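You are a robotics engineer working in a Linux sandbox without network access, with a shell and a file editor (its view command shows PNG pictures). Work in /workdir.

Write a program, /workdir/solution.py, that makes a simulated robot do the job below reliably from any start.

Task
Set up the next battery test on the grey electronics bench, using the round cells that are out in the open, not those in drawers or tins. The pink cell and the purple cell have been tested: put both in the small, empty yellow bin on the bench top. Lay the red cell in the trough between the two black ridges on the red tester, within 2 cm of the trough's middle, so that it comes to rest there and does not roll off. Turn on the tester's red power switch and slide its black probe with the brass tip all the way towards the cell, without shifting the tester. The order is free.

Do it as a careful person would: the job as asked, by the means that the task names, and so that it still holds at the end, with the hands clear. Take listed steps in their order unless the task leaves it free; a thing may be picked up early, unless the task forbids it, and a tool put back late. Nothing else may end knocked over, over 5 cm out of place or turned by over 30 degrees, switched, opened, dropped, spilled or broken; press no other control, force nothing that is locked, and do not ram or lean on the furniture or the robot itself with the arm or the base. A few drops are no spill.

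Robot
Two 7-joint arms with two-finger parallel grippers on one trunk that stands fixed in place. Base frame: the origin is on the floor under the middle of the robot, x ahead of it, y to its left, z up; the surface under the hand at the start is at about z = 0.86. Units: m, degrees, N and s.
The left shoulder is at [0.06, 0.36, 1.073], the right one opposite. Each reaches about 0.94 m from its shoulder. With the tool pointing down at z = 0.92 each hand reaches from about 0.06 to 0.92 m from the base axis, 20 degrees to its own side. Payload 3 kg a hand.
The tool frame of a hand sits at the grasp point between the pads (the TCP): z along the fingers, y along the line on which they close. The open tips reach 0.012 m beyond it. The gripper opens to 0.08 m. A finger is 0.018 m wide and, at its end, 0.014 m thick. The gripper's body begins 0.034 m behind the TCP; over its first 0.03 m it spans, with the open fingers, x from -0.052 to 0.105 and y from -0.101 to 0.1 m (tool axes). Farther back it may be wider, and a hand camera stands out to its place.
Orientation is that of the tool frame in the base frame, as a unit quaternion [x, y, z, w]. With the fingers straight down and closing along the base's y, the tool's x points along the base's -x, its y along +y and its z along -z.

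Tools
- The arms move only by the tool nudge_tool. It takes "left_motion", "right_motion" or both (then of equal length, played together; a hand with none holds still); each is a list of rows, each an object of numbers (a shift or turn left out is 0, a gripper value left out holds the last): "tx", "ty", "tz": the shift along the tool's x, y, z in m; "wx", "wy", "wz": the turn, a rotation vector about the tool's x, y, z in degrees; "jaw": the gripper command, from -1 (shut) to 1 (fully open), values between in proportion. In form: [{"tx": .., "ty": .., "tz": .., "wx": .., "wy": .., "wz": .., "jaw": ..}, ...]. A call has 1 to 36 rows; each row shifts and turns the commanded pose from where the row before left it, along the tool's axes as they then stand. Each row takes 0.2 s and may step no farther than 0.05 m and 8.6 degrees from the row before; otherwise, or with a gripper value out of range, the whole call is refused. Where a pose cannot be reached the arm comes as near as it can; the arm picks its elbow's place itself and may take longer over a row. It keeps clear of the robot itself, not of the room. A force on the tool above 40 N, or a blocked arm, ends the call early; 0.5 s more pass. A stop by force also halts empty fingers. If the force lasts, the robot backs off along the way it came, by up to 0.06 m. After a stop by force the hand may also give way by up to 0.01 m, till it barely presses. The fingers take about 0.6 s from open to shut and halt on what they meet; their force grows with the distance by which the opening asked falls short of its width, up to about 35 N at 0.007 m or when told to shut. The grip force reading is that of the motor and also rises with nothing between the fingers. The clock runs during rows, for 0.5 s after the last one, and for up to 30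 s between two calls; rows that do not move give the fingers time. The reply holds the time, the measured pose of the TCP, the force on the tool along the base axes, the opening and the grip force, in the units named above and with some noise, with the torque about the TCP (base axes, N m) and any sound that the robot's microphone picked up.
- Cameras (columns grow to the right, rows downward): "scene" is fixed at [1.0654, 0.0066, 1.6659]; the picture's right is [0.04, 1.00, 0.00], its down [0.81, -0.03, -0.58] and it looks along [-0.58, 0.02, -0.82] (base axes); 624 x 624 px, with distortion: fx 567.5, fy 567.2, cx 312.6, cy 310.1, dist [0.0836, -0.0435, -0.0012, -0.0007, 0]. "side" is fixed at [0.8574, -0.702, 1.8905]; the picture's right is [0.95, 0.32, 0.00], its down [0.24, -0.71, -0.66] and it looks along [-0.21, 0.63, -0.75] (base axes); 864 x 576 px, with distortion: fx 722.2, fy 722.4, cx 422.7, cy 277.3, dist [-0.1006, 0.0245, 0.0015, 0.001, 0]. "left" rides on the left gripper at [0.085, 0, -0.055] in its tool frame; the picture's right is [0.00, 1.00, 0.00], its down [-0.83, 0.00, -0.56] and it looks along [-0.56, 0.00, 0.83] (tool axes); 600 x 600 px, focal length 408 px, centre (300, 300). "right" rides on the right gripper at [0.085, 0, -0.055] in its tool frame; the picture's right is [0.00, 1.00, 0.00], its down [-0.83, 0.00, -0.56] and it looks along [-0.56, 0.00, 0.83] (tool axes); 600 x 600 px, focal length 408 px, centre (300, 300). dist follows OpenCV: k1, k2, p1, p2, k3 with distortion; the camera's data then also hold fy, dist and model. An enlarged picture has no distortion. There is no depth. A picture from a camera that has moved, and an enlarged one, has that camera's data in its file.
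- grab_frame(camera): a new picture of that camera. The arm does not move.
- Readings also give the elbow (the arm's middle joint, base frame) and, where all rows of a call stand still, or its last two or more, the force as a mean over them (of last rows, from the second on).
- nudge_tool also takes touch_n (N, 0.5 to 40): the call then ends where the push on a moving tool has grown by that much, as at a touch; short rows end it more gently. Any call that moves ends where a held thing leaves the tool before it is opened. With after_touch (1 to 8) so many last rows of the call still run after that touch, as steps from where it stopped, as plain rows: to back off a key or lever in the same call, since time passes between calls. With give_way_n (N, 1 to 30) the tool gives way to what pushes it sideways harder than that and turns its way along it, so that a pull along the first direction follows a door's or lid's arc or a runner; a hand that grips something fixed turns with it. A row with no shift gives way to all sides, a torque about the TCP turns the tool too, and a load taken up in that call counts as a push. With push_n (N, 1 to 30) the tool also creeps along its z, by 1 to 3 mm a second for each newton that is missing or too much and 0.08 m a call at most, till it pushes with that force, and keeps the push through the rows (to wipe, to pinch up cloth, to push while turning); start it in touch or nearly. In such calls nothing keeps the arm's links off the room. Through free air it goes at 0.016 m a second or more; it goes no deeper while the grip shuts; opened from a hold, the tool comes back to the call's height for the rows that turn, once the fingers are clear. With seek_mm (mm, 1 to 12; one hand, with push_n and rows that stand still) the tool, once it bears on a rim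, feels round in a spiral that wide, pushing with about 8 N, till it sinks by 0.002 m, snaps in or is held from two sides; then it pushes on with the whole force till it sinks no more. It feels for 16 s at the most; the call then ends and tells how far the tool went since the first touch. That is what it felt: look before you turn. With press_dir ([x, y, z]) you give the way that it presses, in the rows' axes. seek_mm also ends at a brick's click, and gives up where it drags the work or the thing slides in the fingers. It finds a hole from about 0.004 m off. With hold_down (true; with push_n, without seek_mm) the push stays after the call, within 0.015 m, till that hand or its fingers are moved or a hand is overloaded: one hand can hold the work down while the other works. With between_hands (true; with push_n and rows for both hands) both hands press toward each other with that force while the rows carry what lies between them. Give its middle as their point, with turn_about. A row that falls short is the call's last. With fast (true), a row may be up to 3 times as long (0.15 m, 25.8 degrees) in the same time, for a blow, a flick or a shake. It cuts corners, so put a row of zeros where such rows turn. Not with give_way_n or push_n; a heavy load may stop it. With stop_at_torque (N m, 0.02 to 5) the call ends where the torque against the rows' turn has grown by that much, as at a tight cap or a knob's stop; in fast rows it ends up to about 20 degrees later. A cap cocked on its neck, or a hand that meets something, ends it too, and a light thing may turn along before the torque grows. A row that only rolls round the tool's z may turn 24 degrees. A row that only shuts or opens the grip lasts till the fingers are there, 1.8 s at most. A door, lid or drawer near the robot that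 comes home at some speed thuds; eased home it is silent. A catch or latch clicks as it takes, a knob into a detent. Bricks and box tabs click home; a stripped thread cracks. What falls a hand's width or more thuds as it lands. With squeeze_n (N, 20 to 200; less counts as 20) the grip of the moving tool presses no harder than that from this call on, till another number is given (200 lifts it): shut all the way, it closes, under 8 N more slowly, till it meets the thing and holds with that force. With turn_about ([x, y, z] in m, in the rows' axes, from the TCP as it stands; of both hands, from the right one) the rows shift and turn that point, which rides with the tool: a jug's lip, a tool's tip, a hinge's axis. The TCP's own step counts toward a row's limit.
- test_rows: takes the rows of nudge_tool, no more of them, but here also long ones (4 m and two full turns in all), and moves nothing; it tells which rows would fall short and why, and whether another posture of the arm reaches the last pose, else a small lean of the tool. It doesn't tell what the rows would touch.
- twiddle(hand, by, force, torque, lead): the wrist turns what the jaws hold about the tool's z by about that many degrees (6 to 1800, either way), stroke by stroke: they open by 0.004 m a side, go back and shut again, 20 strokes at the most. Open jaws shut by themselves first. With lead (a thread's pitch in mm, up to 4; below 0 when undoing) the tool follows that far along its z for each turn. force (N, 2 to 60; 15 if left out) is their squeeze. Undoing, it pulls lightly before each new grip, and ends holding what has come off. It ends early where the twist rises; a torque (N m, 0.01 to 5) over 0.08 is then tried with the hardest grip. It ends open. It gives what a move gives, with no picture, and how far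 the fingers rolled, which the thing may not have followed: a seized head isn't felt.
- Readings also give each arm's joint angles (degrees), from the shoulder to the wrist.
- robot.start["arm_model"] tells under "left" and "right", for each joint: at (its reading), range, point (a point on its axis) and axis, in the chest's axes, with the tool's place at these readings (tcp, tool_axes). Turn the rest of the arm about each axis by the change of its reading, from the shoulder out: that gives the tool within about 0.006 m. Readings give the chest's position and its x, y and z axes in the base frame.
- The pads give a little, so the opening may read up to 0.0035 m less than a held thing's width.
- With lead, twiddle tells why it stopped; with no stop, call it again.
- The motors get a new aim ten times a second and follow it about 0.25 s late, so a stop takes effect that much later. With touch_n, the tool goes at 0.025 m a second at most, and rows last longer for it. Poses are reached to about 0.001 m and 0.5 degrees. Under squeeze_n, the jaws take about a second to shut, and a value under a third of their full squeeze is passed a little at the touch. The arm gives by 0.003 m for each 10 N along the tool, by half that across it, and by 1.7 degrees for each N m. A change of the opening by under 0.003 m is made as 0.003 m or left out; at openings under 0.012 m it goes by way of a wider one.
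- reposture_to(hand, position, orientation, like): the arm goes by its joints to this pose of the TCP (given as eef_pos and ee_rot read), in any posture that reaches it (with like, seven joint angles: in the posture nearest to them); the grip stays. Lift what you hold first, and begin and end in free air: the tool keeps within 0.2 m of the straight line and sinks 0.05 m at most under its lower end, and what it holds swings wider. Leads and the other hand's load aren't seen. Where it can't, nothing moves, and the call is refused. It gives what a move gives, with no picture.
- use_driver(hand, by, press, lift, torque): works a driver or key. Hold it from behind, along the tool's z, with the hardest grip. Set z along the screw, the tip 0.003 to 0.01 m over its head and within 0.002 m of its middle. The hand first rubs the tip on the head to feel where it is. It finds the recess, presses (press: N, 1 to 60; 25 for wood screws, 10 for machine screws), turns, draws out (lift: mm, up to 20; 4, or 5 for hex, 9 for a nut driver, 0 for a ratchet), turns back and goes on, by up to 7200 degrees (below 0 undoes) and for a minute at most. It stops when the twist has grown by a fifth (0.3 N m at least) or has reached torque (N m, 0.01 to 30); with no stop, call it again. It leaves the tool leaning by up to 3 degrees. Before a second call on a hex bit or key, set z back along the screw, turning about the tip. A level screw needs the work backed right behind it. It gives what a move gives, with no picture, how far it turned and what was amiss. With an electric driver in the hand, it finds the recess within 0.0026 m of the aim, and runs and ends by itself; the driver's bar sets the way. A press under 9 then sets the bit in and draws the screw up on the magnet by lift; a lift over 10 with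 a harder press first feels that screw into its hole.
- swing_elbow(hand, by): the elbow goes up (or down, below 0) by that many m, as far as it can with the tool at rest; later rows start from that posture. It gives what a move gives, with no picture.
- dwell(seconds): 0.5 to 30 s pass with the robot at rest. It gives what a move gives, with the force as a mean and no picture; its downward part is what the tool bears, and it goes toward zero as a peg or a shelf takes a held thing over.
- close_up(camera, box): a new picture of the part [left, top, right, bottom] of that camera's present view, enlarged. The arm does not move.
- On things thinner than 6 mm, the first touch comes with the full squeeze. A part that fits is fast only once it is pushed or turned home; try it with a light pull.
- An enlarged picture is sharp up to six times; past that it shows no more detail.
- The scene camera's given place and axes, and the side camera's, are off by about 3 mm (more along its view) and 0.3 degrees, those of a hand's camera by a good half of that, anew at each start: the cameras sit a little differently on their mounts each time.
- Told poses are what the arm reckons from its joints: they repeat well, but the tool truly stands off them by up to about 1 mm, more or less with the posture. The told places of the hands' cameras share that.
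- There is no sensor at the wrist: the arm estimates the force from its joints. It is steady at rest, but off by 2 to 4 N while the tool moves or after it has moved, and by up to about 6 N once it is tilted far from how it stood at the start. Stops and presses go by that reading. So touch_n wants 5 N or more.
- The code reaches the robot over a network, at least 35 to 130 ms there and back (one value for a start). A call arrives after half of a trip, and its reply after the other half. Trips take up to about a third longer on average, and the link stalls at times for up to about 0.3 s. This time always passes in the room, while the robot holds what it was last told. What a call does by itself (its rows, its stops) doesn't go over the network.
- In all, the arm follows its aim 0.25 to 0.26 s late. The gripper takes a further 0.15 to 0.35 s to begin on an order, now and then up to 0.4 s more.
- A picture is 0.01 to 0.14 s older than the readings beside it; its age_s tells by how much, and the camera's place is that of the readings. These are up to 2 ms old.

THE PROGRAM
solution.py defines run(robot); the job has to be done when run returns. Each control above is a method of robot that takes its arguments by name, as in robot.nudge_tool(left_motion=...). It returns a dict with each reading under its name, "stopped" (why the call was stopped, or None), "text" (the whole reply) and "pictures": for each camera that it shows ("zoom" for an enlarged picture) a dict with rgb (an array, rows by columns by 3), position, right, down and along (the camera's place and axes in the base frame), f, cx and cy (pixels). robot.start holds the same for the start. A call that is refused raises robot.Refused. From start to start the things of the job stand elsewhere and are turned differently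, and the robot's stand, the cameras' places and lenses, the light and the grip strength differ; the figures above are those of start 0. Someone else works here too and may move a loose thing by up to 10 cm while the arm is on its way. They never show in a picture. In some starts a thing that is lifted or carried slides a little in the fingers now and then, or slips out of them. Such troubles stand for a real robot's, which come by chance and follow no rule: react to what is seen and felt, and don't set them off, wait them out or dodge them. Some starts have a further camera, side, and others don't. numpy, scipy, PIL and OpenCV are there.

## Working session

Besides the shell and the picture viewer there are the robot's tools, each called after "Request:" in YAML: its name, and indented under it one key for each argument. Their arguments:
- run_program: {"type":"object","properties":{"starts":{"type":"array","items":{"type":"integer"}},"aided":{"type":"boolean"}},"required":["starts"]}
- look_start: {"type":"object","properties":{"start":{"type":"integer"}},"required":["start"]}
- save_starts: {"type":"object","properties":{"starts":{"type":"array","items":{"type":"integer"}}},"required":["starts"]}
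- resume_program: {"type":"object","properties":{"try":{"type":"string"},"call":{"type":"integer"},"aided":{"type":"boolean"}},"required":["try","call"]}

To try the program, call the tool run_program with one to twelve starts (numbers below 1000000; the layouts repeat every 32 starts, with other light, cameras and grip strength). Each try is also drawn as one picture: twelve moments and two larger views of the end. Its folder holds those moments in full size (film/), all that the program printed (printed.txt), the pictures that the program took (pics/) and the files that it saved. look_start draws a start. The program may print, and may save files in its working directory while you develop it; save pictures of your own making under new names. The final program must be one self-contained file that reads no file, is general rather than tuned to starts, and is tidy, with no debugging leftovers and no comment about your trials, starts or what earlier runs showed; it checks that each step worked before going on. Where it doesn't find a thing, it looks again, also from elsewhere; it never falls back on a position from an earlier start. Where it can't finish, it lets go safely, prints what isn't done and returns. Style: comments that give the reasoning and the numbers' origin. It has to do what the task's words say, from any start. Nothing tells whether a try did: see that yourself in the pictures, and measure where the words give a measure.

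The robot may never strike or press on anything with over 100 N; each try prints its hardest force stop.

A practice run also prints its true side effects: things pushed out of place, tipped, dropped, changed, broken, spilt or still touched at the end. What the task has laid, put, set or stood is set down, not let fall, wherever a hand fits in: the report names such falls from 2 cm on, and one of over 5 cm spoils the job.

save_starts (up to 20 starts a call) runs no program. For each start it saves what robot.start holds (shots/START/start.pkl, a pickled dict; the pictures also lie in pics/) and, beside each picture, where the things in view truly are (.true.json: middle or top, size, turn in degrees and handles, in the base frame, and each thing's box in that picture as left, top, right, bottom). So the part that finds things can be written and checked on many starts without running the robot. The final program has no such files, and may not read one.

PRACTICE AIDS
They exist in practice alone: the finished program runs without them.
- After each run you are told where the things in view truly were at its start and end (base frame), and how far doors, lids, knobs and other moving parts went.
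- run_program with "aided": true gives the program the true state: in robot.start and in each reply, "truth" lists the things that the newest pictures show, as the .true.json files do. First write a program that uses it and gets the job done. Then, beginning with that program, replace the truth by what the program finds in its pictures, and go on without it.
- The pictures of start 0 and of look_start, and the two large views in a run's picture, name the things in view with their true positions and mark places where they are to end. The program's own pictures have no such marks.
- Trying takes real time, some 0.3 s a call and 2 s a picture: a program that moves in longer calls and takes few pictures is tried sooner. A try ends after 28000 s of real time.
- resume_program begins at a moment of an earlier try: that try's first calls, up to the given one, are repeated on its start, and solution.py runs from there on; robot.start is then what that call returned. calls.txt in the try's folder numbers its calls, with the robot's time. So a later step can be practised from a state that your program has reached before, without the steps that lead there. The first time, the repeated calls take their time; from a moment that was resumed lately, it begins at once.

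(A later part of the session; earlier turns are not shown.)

```bash
cd /workdir && ls -la . src dev runs && cat src/1_head.py src/2_geom.py src/3_vision.py
```

```text
.:
total 36
drwxr-xr-x  8 agent agent 4096 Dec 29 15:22 .
drwxr-xr-x 22 root  root  4096 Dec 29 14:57 ..
drwxr-xr-x  2 agent agent 4096 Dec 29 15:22 dev
drwxr-xr-x  2 agent agent 4096 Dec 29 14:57 pics
drwxr-xr-x  8 agent agent 4096 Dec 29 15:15 runs
drwxr-xr-x 22 agent agent 4096 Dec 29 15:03 shots
-rw-r--r--  1 agent agent 4076 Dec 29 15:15 solution.py
drwxr-xr-x  2 agent agent 4096 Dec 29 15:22 src
drwxr-xr-x  3 agent agent 4096 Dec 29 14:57 start0

dev:
total 17952
drwxr-xr-x 2 agent agent    4096 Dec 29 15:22 .
drwxr-xr-x 8 agent agent    4096 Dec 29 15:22 ..
-rw-r--r-- 1 agent agent 2954267 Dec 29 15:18 a.png
-rw-r--r-- 1 agent agent 4362533 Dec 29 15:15 b.png
-rw-r--r-- 1 agent agent    1706 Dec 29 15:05 base.py
-rw-r--r-- 1 agent agent    1514 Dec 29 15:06 cam.py
-rw-r--r-- 1 agent agent     631 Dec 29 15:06 m.py
-rw-r--r-- 1 agent agent 3345311 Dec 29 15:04 m0.png
-rw-r--r-- 1 agent agent 3330784 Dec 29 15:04 m12.png
-rw-r--r-- 1 agent agent  976611 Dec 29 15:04 m18.png
-rw-r--r-- 1 agent agent     490 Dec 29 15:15 m2.py
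-rw-r--r-- 1 agent agent 3356538 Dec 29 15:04 m6.png
-rw-r--r-- 1 agent agent     524 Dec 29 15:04 mont.py
-rw-r--r-- 1 agent agent    1115 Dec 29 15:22 t_perc.py
-rw-r--r-- 1 agent agent     697 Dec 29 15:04 tab.py
-rw-r--r-- 1 agent agent     918 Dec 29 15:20 truth.py

runs:
total 32
drwxr-xr-x 8 agent agent 4096 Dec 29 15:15 .
drwxr-xr-x 8 agent agent 4096 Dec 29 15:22 ..
drwxr-xr-x 4 agent agent 4096 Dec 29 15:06 002_start0
drwxr-xr-x 4 agent agent 4096 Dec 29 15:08 003_start0
drwxr-xr-x 4 agent agent 4096 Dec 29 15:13 004_start0
drwxr-xr-x 4 agent agent 4096 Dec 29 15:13 004_start2
drwxr-xr-x 4 agent agent 4096 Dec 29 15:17 005_start0
drwxr-xr-x 4 agent agent 4096 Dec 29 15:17 005_start18

src:
total 28
drwxr-xr-x 2 agent agent  4096 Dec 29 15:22 .
drwxr-xr-x 8 agent agent  4096 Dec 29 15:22 ..
-rw-r--r-- 1 agent agent  2311 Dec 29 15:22 1_head.py
-rw-r--r-- 1 agent agent  1424 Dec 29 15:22 2_geom.py
-rw-r--r-- 1 agent agent 10028 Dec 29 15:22 3_vision.py
"""Set up the next battery test: the pink and the purple cell go into the yellow
bin, the red cell into the tester's trough, then the tester is switched on and
its probe slid home.

Things are found by fitting the outlines of their known shapes to colour masks
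of the hand cameras' pictures. Every pose of a hand is chosen by a search that
checks the arm's reach and the hand's shape against a height map of the bench.
The tester slides under some 4 N, less than its switch takes, so the left hand
holds it down while the right one works its controls.

Units are m, N and, unless a name or comment says degrees, radians.
"""
import itertools
import math
from collections import namedtuple

import cv2
import numpy as np
from scipy.ndimage import map_coordinates
from scipy.optimize import minimize
from scipy.spatial.transform import Rotation

UP = np.array([0.0, 0.0, 1.0])
BENCH_Z = 0.86      # from the task; checked against the tester's apparent size

# ------------------------------------------------------------ the things' sizes
# Measured on the things themselves. A box is (centre x, centre y, half x,
# half y, bottom, top) in the thing's frame, with heights over the bench.
CELL_R, CELL_HALF = 0.009, 0.0325           # an 18650 cell
BIN = (0, 0, 0.0525, 0.080, 0, 0.060)
BIN_WALL, BIN_FLOOR = 0.003, 0.004
# The tester's x runs from its display to its trough, y from the probe to the
# metal end plate.
DECK = 0.030                                # height of the tester's flat top
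BODY = (0, 0, 0.060, 0.085, 0.003, DECK)
DISPLAY = (-0.025, 0.030, 0.013, 0.034, DECK, DECK + 0.002)
SWITCH_PLATE = (-0.032, -0.055, 0.020, 0.011, DECK, DECK + 0.002)
LEVER_SWEEP = (-0.032, -0.055, 0.013, 0.006, DECK, DECK + 0.025)
TROUGH = (0.025, 0.003)                     # its middle
RIDGES = [(TROUGH[0] + side * 0.0135, 0.005, 0.0015, 0.033, DECK, DECK + 0.005)
          for side in (-1, 1)]
END_PLATE = (TROUGH[0], 0.047, 0.0125, 0.0035, DECK, DECK + 0.022)
PROBE = (TROUGH[0], -0.0615, 0.011, 0.0075, DECK + 0.002, DECK + 0.034)
BRASS_TIP = (TROUGH[0], -0.0485, 0.0035, 0.0055, DECK, DECK + 0.013)
PROBE_TRAVEL = 0.020
LEVER_SWING = math.radians(25)              # to either side of upright
LEVER_LENGTH, LEVER_HALF = 0.023, 0.003     # from its pivot; half its thickness
CELLS = ("pink", "purple", "red")


# --------------------------------------------------------------------- geometry
def unit(v):
    return np.asarray(v, float) / np.linalg.norm(v)


def turn_z(yaw):
    c, s = math.cos(yaw), math.sin(yaw)
    return np.array([[c, -s, 0], [s, c, 0], [0, 0, 1.0]])


def to_base(pose, points):
    """Points of a thing's frame in the base frame; pose is (x, y, z, yaw)."""
    return np.asarray(points, float) @ turn_z(pose[3]).T + pose[:3]


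def to_thing(pose, points):
    return (np.asarray(points, float) - pose[:3]) @ turn_z(pose[3])


def corners(box, rounding=0.0):
    """The corners of a box, each as three points if its edges are rounded."""
    x, y, half_x, half_y, bottom, top = box
    signs = np.array(list(itertools.product((-1, 1), repeat=3)))
    half = np.array([half_x, half_y, (top - bottom) / 2])
    # A rounded edge passes 0.29 radii inside both of its faces.
    insets = [(0, 0, 0)] if not rounding else rounding * np.array(
        [(0, 1, 1), (1, 0, 1), (1, 1, 0), (.29, .29, 1), (.29, 1, .29), (1, .29, .29)])
    return np.vstack([signs * (half - inset) for inset in insets]) + (x, y, (top + bottom) / 2)


def slid(box, by):
    return (box[0], box[1] + by) + box[2:]


def over(box, point, margin=0.0):
    """Whether a point of the thing's frame lies over the box's footprint."""
    return (abs(point[0] - box[0]) < box[2] + margin
            and abs(point[1] - box[1]) < box[3] + margin)


# ----------------------------------------------------------------------- vision
# Hue ranges (degrees) and least saturation, once the greys are made neutral.
# The saturations are about half the paint's own, so that a mask ends in the
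# middle of a blurred edge. The red cell (hue 2) differs from the tester's case
# (hue 9); the bin (44) differs from the floor (36), and where shade turns the
# bin browner it is more saturated than the floor (0.67).
COLOURS = {
    "pink": [(-45, -9, 0.27)],
    "purple": [(-110, -65, 0.30)],
    "red": [(-7, 5.5, 0.42)],
    "tester": [(-7, 20, 0.42)],
    "bin": [(39.5, 60, 0.45), (28, 60, 0.80)],
}


class View:
    """One picture with its camera, and what can be measured in it."""

    def __init__(self, picture, shift=0.0):
        self.origin = np.array(picture["position"], float) + shift
        self.axes = np.array([picture[k] for k in ("right", "down", "along")], float)
        self.focal = np.array([picture["f"], picture.get("fy", picture["f"])], float)
        self.centre = np.array([picture["cx"], picture["cy"]], float)
        self.dist = picture.get("dist")
        rgb = cv2.GaussianBlur(np.asarray(picture["rgb"], np.float32), (0, 0), 0.7)
        # The bench and the fingers are grey: they give the colour cast and the exposure.
        top, low = rgb.max(2), rgb.min(2)
        grey = rgb[(top - low < 0.25 * top) & (top > 60) & (top < 235)]
        white = np.median(grey, 0) if len(grey) > 500 else np.full(3, 128.0)
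        hue, self.saturation, self.value = cv2.split(
            cv2.cvtColor((rgb / white).astype(np.float32), cv2.COLOR_RGB2HSV))
        self.hue = np.where(hue > 200, hue - 360, hue)
        self.clear = np.ones(hue.shape, np.float32)     # 0 where the hand hides the scene
        self._masks = {}

    def project(self, points):
        """Array coordinates (column, row) of points of the base frame."""
        q = (np.asarray(points, float) - self.origin) @ self.axes.T
        x, y = (q[..., i] / np.maximum(q[..., 2], 0.005) for i in (0, 1))
        if self.dist is not None:
            k1, k2, p1, p2, k3 = self.dist
            r = np.minimum(x * x + y * y, 1.0)      # the lens model holds only inside the picture
            gain = 1 + r * (k1 + r * (k2 + r * k3))
            x, y = (x * gain + 2 * p1 * x * y + p2 * (r + 2 * x * x),
                    y * gain + 2 * p2 * x * y + p1 * (r + 2 * y * y))
        return np.stack([x, y], -1) * self.focal + self.centre - 0.5

    def hull(self, points):
        return cv2.convexHull(self.project(points).astype(np.float32))[:, 0]

    def hide(self, points):
        """Mark the picture as blind where a convex part of the robot is."""
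        outline = np.clip(self.hull(points), -5000, 5000).astype(np.int32)
        cv2.fillConvexPoly(self.clear, outline, 0)
        cv2.polylines(self.clear, [outline], True, 0, 15)

    def at_height(self, point, z):
        """Where the line of sight through a point meets the level z."""
        ray = point - self.origin
        return self.origin + ray * (z - self.origin[2]) / ray[2]

    def mask(self, colour, blur=0.0):
        if (colour, blur) not in self._masks:
            if blur:
                mask = cv2.GaussianBlur(self.mask(colour), (0, 0), blur)
            elif colour == "dark":
                mask = 1 - np.clip(self.value, 0, 1)
            else:
                # Black plastic mirrors the colours round it, but stays dark.
                lit = self.value > (0.5 if colour == "tester" else 0.3)
                mask = lit & np.any([(self.hue > low) & (self.hue < high) & (self.saturation > least)
                                     for low, high, least in COLOURS[colour]], 0)
            self._masks[colour, blur] = mask.astype(np.float32)
        return self._masks[colour, blur]

    def sample(self, image, pixels, outside=0.0):
        return map_coordinates(image, [pixels[..., 1], pixels[..., 0]], order=1, cval=outside)

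    def contrast(self, outlines, colour, blur):
        """How well outlines follow the edges of a colour's mask.

        Each outline is (polygon, sign, number of samples); the sign is 1 where
        the colour lies inside it and -1 where it lies outside. Returns the mean
        step of the mask across them, and the share of them that is in view."""
        points, normals = [], []
        for polygon, sign, count in outlines:
            edges = np.roll(polygon, -1, 0) - polygon
            lengths = np.maximum(np.hypot(*edges.T), 1e-6)
            ends = np.cumsum(lengths)
            along = (np.arange(count) + 0.5) * ends[-1] / count
            i = np.searchsorted(ends, along)
            tangents = edges[i] / lengths[i, None]
            area = np.sum(polygon[:, 0] * edges[:, 1] - polygon[:, 1] * edges[:, 0])
            points.append(polygon[i] + tangents * (along - ends[i] + lengths[i])[:, None])
            normals.append(tangents[:, ::-1] * (-1, 1) * np.sign(area) * sign)
        points, reach = np.vstack(points), np.vstack(normals) * 1.5 * blur
        pairs = np.array([points + reach, points - reach])
        seen = self.sample(self.clear, pairs).min(0)
        inside, outside = self.sample(self.mask(colour, blur), pairs)
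        return np.mean(seen * (inside - outside)), np.mean(seen)

    def top_view(self, colour, z, origin, shape, step):
        """A colour's mask laid on the level z: 1 for it, -1 for another, 0 for unseen."""
        rows, columns = np.indices(shape)
        pixels = self.project(np.stack([origin[0] + rows * step, origin[1] + columns * step,
                                        np.full(shape, z)], -1))
        return (self.sample(self.clear, pixels)
                * (2 * self.sample(self.mask(colour), pixels) - 1)).astype(np.float32)

    def blobs(self, colour, z, half_x, half_y, count):
        """The likeliest poses of a flat patch of this colour and size on the level z."""
        step, origin = max(0.0025, half_y / 12), (0.30, -0.75)      # the bench within reach
        chart = self.top_view(colour, z, origin, (int(0.9 / step), int(1.5 / step)), step)
        rim = max(0.008, 0.4 * half_y)
        reach = int(math.hypot(half_x + rim, half_y + rim) / step)
        offsets = np.dstack([*(np.indices((2 * reach + 1,) * 2) - reach) * step,
                             np.zeros((2 * reach + 1,) * 2)])
        yaws, scores = np.radians(np.arange(0, 180, 10)), []
        for yaw in yaws:
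            x, y, _ = np.moveaxis(np.abs(offsets @ turn_z(yaw)), -1, 0)
            inner = (x < half_x) & (y < half_y)
            ring = (x < half_x + rim) & (y < half_y + rim) & ~inner
            kernel = (inner / inner.sum() - ring / ring.sum()).astype(np.float32) / 2
            scores.append(cv2.filter2D(chart, -1, kernel, borderType=cv2.BORDER_CONSTANT))
        best, which = np.max(scores, 0), np.argmax(scores, 0)
        found = []
        while len(found) < count and best.max() > 0.3:
            i, j = np.unravel_index(best.argmax(), best.shape)
            found.append(np.array([origin[0] + i * step, origin[1] + j * step, z, yaws[which[i, j]]]))
            cv2.circle(best, (int(j), int(i)), int(1.5 * half_x / step), 0, -1)
        return found


# A fit's quality is 1 for an outline that lies on a sharp edge wherever it is in view.
Fit = namedtuple("Fit", "values quality seen")


def fit(view, colour, outlines_of, start, scales, blurs=(6, 2.5, 1.2)):
    """Fit the parameters of a shape to a mask, coarse to fine.

    scales gives for each parameter a change that moves the outline by a few
    pixels; a parameter whose scale is 0 stays as it is."""
    values, steps = np.array(start, float), np.diag(scales)[np.nonzero(scales)]
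    for blur in blurs:
        simplex = np.vstack([np.zeros(len(steps)), np.eye(len(steps))]) * blur / 4
        result = minimize(lambda u: -view.contrast(outlines_of(values + u @ steps), colour, blur)[0],
                          simplex[0], method="Nelder-Mead",
                          options=dict(initial_simplex=simplex, xatol=0.02 * blur, fatol=1, maxfev=200))
        values = values + result.x @ steps
    step, seen = view.contrast(outlines_of(values), colour, 1.5)
    return Fit(values, step / 0.85 / max(seen, 0.05), seen)     # blurred, a sharp edge gives 0.85


def cell_outlines(view, centre, axis):
    """The outline of the coloured sleeve that faces the camera; the ends are bare metal."""
    to_camera = view.origin - centre
    front = to_camera - axis * (to_camera @ axis)
    span = math.acos(CELL_R / max(np.linalg.norm(front), 1.05 * CELL_R))
    angles = np.linspace(-span, span, 9)[:, None]
    arc = centre + CELL_R * (np.cos(angles) * unit(front) + np.sin(angles) * np.cross(axis, unit(front)))
    sleeve = np.vstack([arc + axis * CELL_HALF, arc[::-1] - axis * CELL_HALF])
    return [(view.project(sleeve), 1, 80)]


BIN_POINTS = np.vstack([corners((0, 0, BIN[2] - dx, BIN[3] - dy) + BIN[4:])
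                        for dx, dy in ((0, 0.005), (0.0015, 0.0015), (0.005, 0))])
TESTER_PARTS = [(corners(BODY, 0.005), 1, 120), (corners(DISPLAY), -1, 60),
                (corners(SWITCH_PLATE), -1, 40)] + [(corners(ridge), -1, 24) for ridge in RIDGES]


def outlines(view, name, pose):
    if name == "bin":
        return [(view.hull(to_base(pose, BIN_POINTS)), 1, 160)]
    if name == "tester":
        return [(view.hull(to_base(pose, points)), sign, count) for points, sign, count in TESTER_PARTS]
    return cell_outlines(view, pose[:3], turn_z(pose[3])[:, 0])


def fit_thing(view, name, pose, free_height=False):
    """Refine the pose (x, y, z, yaw) of a thing that stands level."""
    pixel = np.linalg.norm(pose[:3] - view.origin) / view.focal[0]
    size = CELL_HALF if name in CELLS else BODY[3]
    scales = 5 * pixel * np.array([1, 1, 2 * free_height, 1 / size])
    # Far off, a cell is too few pixels wide for the coarsest blur.
    blurs = (6, 2.5, 1.2) if name not in CELLS or pixel < 0.0006 else (3, 1.2)
    return fit(view, name, lambda p: outlines(view, name, p), pose, scales, blurs)
```

```bash
cd /workdir && cat dev/base.py dev/cam.py dev/truth.py dev/t_perc.py dev/m.py; cat solution.py
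```

```text
import math
import numpy as np
import cv2
from scipy.spatial.transform import Rotation as Rot

def unit(v):
    v=np.asarray(v,float); return v/np.linalg.norm(v)

def frame(z, y):
    z=unit(z); y=np.asarray(y,float); y=unit(y-z*(y@z))
    return np.column_stack([np.cross(y,z),y,z])

class Bot:
    def __init__(s, robot):
        s.r=robot; s.last=robot.start
    def pose(s,h):
        return np.array(s.last[h+'_eef_pos'],float), Rot.from_quat(s.last[h+'_ee_rot']).as_matrix()
    def rows(s,h,wps,step=0.04,turn=7.0):
        p,R=s.pose(h); out=[]
        for p1,R1 in wps:
            p1=np.asarray(p1,float)
            rv=Rot.from_matrix(R.T@R1).as_rotvec()
            n=max(1,int(math.ceil(max(np.linalg.norm(p1-p)/step,np.degrees(np.linalg.norm(rv))/turn))))
            d=(p1-p)/n; dR=Rot.from_rotvec(rv/n).as_matrix(); w=np.degrees(rv/n)
            for i in range(n):
                t=R.T@d
                out.append(dict(tx=float(t[0]),ty=float(t[1]),tz=float(t[2]),wx=float(w[0]),wy=float(w[1]),wz=float(w[2])))
                R=R@dR
            p=p1
        return out
    def go(s,h,p,R,jaw=None,step=0.04,**kw):
        rows=s.rows(h,[(p,R)],step)
        if jaw is not None: rows[0]['jaw']=jaw
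        while rows:
            s.last=s.r.nudge_tool(**{h+'_motion':rows[:36]},**kw); rows=rows[36:]
        q,Q=s.pose(h)
        print('go',h,np.round(p,4),'err',np.round(q-p,4),round(np.degrees(Rot.from_matrix(Q.T@R).magnitude()),2),s.last['stopped'],s.last[h+'_ft_force'],s.last[h+'_joint angles'],list(s.last['pictures']))
    def jaw(s,h,v,**kw):
        s.last=s.r.nudge_tool(**{h+'_motion':[dict(jaw=v)]},**kw)
        print('jaw',v,s.last[h+'_opening'],s.last[h+'_grasp_force'])
import numpy as np, cv2, json
def load(f):
    c=json.load(open(f[:-4]+'.json')); c={k:(np.array(v) if isinstance(v,list) else v) for k,v in c.items()}
    c['rgb']=cv2.imread(f)[:,:,::-1].copy(); return c
def proj(c,P):
    P=np.asarray(P,float); d=P-c['position']
    z=d@c['along']; x=d@c['right']/z; y=d@c['down']/z
    if c.get('dist') is not None:
        k1,k2,p1,p2,k3=c['dist']; r=x*x+y*y; g=1+r*(k1+r*(k2+r*k3))
        x,y=x*g+2*p1*x*y+p2*(r+2*x*x), y*g+p1*(r+2*y*y)+2*p2*x*y
    return np.stack([c['cx']+c['f']*x,c['cy']+c.get('fy',c['f'])*y],-1)
def ray(c,uv):
    uv=np.asarray(uv,float); x=(uv[...,0]-c['cx'])/c['f']; y=(uv[...,1]-c['cy'])/c.get('fy',c['f'])
    if c.get('dist') is not None:
        K=np.eye(3); q=cv2.undistortPoints(np.stack([x,y],-1).reshape(-1,1,2),K,np.array(c['dist'])).reshape(uv.shape); x,y=q[...,0],q[...,1]
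    return x[...,None]*c['right']+y[...,None]*c['down']+c['along']
def onz(c,uv,z):
    r=ray(c,uv); return c['position']+r*((z-c['position'][2])/r[...,2])[...,None]
def ortho(c,x0,x1,y0,y1,z,res):
    X,Y=np.meshgrid(np.arange(x0,x1,res),np.arange(y0,y1,res),indexing='ij')
    uv=proj(c,np.stack([X,Y,np.full_like(X,z)],-1)).astype(np.float32)-0.5
    return cv2.remap(c['rgb'],uv[...,0],uv[...,1],cv2.INTER_CUBIC)
def tri(obs):
    A=np.zeros((3,3)); b=np.zeros(3)
    for c,uv in obs:
        r=ray(c,uv); r/=np.linalg.norm(r); M=np.eye(3)-np.outer(r,r); A+=M; b+=M@c['position']
    p=np.linalg.solve(A,b); return p,[np.round(proj(c,p)-uv,1) for c,uv in obs]
import pickle, json, glob, numpy as np
def start(i): return pickle.load(open(f'/workdir/shots/{i}/start.pkl','rb'))
def truth(i):
    th={}
    for f in glob.glob(f'/workdir/shots/{i}/pics/*.true.json'):
        for t in json.load(open(f))['things']:
            th[(t['name'],tuple(t.get('centre',t.get('top'))))]=t
    th=list(th.values())
    tr=[t for t in th if t['name']=='tester trough'][0]['top']
    out={'tester':np.array([tr[0]-0.025,tr[1]-0.003,0.0])}
    b=[t for t in th if t['name']=='bin'][0]
    out['bin']=np.array([b['top'][0],b['top'][1],np.radians(b['yaw'])])
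    cells=[t for t in th if t['name']=='lithium cell' and t['centre'][1]-tr[1]<0.35]
    red=[t for t in cells if t['yaw']==-90][0]; cells.remove(red)
    cells.sort(key=lambda t:t['centre'][0])
    for n,t in zip(('red','purple','pink'),[red]+cells): out[n]=np.array([t['centre'][0],t['centre'][1],np.radians(t['yaw'])])
    return out
import sys,time; sys.path.insert(0,'/workdir/dev')
exec(''.join(open(f'/workdir/src/{n}.py').read() for n in('1_head','2_geom','3_vision')))
from truth import *
np.set_printoptions(precision=1,suppress=True,linewidth=200)
for i in range(0,20,2):
    s=start(i); T=truth(i)
    for cn,c in s['pictures'].items():
        t0=time.time(); v=View(c); line=f'{i:2d} {cn:5s}'
        for n in ('tester','bin')+CELLS:
            if n=='tester': g=v.blobs(n,0.885,0.085,0.06,1); g=[np.array([p[0],p[1],0.86,p[3]+k*np.pi/2]) for p in g for k in(-1,1)]
            elif n=='bin': g=v.blobs(n,0.89,0.088,0.06,1); g=[np.array([p[0],p[1],0.86,p[3]+k*np.pi/2]) for p in g for k in(0,1)]
            else: g=v.blobs(n,0.869,CELL_HALF,CELL_R,3)
            fs=[fit_thing(v,n,p) for p in g]
            if not fs: line+=f' |{n} none'+' '*22; continue
            f=max(fs,key=lambda f:f.quality*f.seen)
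            e=(f.values[:2]-T[n][:2])*1000; da=(np.degrees(f.values[3]-T[n][2])+90)%180-90
            line+=f' |{n} {e[0]:5.1f} {e[1]:5.1f} {da:5.1f} q{f.quality:.2f} s{f.seen:.2f}'
        print(line,'%.1fs'%(time.time()-t0))
import sys, cv2, numpy as np
# usage: m.py out cols size files...
out,cols,size=sys.argv[1],int(sys.argv[2]),int(sys.argv[3])
ims=[]
for f in sys.argv[4:]:
    a=cv2.imread(f); s=size/max(a.shape[:2]); a=cv2.resize(a,None,fx=s,fy=s,interpolation=cv2.INTER_AREA if s<1 else cv2.INTER_CUBIC)
    b=np.zeros((size,size,3),np.uint8); b[:a.shape[0],:a.shape[1]]=a[:size,:size]
    p=f.split('/'); cv2.putText(b,(p[1] if len(p)>2 else '')+' '+p[-1][:-4],(5,16),0,0.5,(0,255,0),1); ims.append(b)
while len(ims)%cols: ims.append(np.zeros_like(ims[0]))
cv2.imwrite(out,np.vstack([np.hstack(ims[i:i+cols]) for i in range(0,len(ims),cols)]))
import math
import numpy as np
import cv2
from scipy.spatial.transform import Rotation as Rot

def unit(v):
    v=np.asarray(v,float); return v/np.linalg.norm(v)

def frame(z, y):
    z=unit(z); y=np.asarray(y,float); y=unit(y-z*(y@z))
    return np.column_stack([np.cross(y,z),y,z])

class Bot:
    def __init__(s, robot):
        s.r=robot; s.last=robot.start
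    def pose(s,h):
        return np.array(s.last[h+'_eef_pos'],float), Rot.from_quat(s.last[h+'_ee_rot']).as_matrix()
    def rows(s,h,wps,step=0.04,turn=7.0):
        p,R=s.pose(h); out=[]
        for p1,R1 in wps:
            p1=np.asarray(p1,float)
            rv=Rot.from_matrix(R.T@R1).as_rotvec()
            n=max(1,int(math.ceil(max(np.linalg.norm(p1-p)/step,np.degrees(np.linalg.norm(rv))/turn))))
            d=(p1-p)/n; dR=Rot.from_rotvec(rv/n).as_matrix(); w=np.degrees(rv/n)
            for i in range(n):
                t=R.T@d
                out.append(dict(tx=float(t[0]),ty=float(t[1]),tz=float(t[2]),wx=float(w[0]),wy=float(w[1]),wz=float(w[2])))
                R=R@dR
            p=p1
        return out
    def go(s,h,p,R,jaw=None,step=0.04,**kw):
        rows=s.rows(h,[(p,R)],step)
        if jaw is not None: rows[0]['jaw']=jaw
        while rows:
            s.last=s.r.nudge_tool(**{h+'_motion':rows[:36]},**kw); rows=rows[36:]
        q,Q=s.pose(h)
        print('go',h,np.round(p,4),'err',np.round(q-p,4),round(np.degrees(Rot.from_matrix(Q.T@R).magnitude()),2),s.last['stopped'],s.last[h+'_ft_force'],s.last[h+'_joint angles'],list(s.last['pictures']))
    def jaw(s,h,v,**kw):
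        s.last=s.r.nudge_tool(**{h+'_motion':[dict(jaw=v)]},**kw)
        print('jaw',v,s.last[h+'_opening'],s.last[h+'_grasp_force'])
def ori(theta,phi,side,cam):
    # side=+1: tool points toward +y (right arm); cam=+1: camera on +y side
    t,f=np.radians(theta),np.radians(phi)
    z=np.array([np.sin(t)*np.cos(f),side*np.sin(f),-np.cos(t)*np.cos(f)])
    return frame(z,cam*np.array([np.cos(t),0,np.sin(t)]))
TIP=np.array([[x,y,z] for y in(-.0145,.0145) for x,z in((-.009,.009),(-.006,.012),(.006,.012),(.009,.009))])
def run(robot):
    b=Bot(robot)
    def T(name,r):
        return [t for t in r['truth'] if t['name']==name]
    tr=np.array(T('tester trough',robot.start)[0]['top']); C=tr-[0.025,0.003,0]
    def rep(tag):
        r=robot.grab_frame(camera='right')
        print(tag,b.last['right_eef_pos'],b.last['right_ft_force'],b.last['left_ft_force'],b.last['stopped'],[(t['name'][12:17],t.get('now'),t['centre'],t.get('yaw')) for t in r['truth'] if t['name'] in('cell tester','cell tester probe','cell tester power switch')])
    def step(p,R):
        rows=b.rows('right',[(p,R)])+[{'tx':0.0}]*2
        b.last=robot.nudge_tool(right_motion=rows)
    RL=ori(12,28,-1,1); RR=ori(4,20,1,-1)
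    pts=TIP@RL.T; low=pts[pts[:,2].argmin()]
    pl=C+[-0.008,0.069,0]-low
    b.go('right',C+[-0.12,-0.12,0.14],RR,jaw=-1)
    b.go('left',pl+[-0.03,0.02,0.08],RL,jaw=-1)
    b.go('left',pl+[0,0,0.004],RL)
    b.last=robot.nudge_tool(left_motion=[{'tx':0.0}]*8,push_n=22,hold_down=True,press_dir=[float(v) for v in RL.T@[0,0,-1]])
    print(b.last['text']); print(pl)
    rep('held')
    pts=TIP@RR.T; lead=pts[pts[:,1].argsort()][:]
    edge=RR@np.array([0,-0.0145,0.012])
    p=C+[-0.032-0.014,-0.055,0.018]-edge
    b.go('right',p+[0,0,0.05],RR)
    b.go('right',p,RR)
    robot.grab_frame(camera='scene'); robot.grab_frame(camera='side')
    for d in (0,4,7,10,13,16,18,20,22):
        step(p+[d/1000,0,0],RR); rep('switch %d'%d)
    b.go('right',p+[0.01,0,0],RR);b.go('right',p+[0,0,0.05],RR); rep('off')
    RR=ori(14,20,1,-1)
    edge=RR@np.array([-0.009,0,0.009])
    p=C+[0.025,-0.069-0.005,0.024]-edge
    b.go('right',p+[-0.01,0,0.04],RR)
    b.go('right',p,RR)
    for d in (0,5,10,15,20,23,25,27):
        step(p+[0,d/1000,0],RR); rep('probe %d'%d)
    robot.grab_frame(camera='scene'); robot.grab_frame(camera='side')
    b.go('right',p+[0,0.01,0],RR);b.go('right',p+[-0.04,-0.03,0.06],RR); rep('off')
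    b.go('left',pl+[0,0,0.01],RL);b.go('left',pl+[-0.04,0.03,0.08],RL); rep('off')
```

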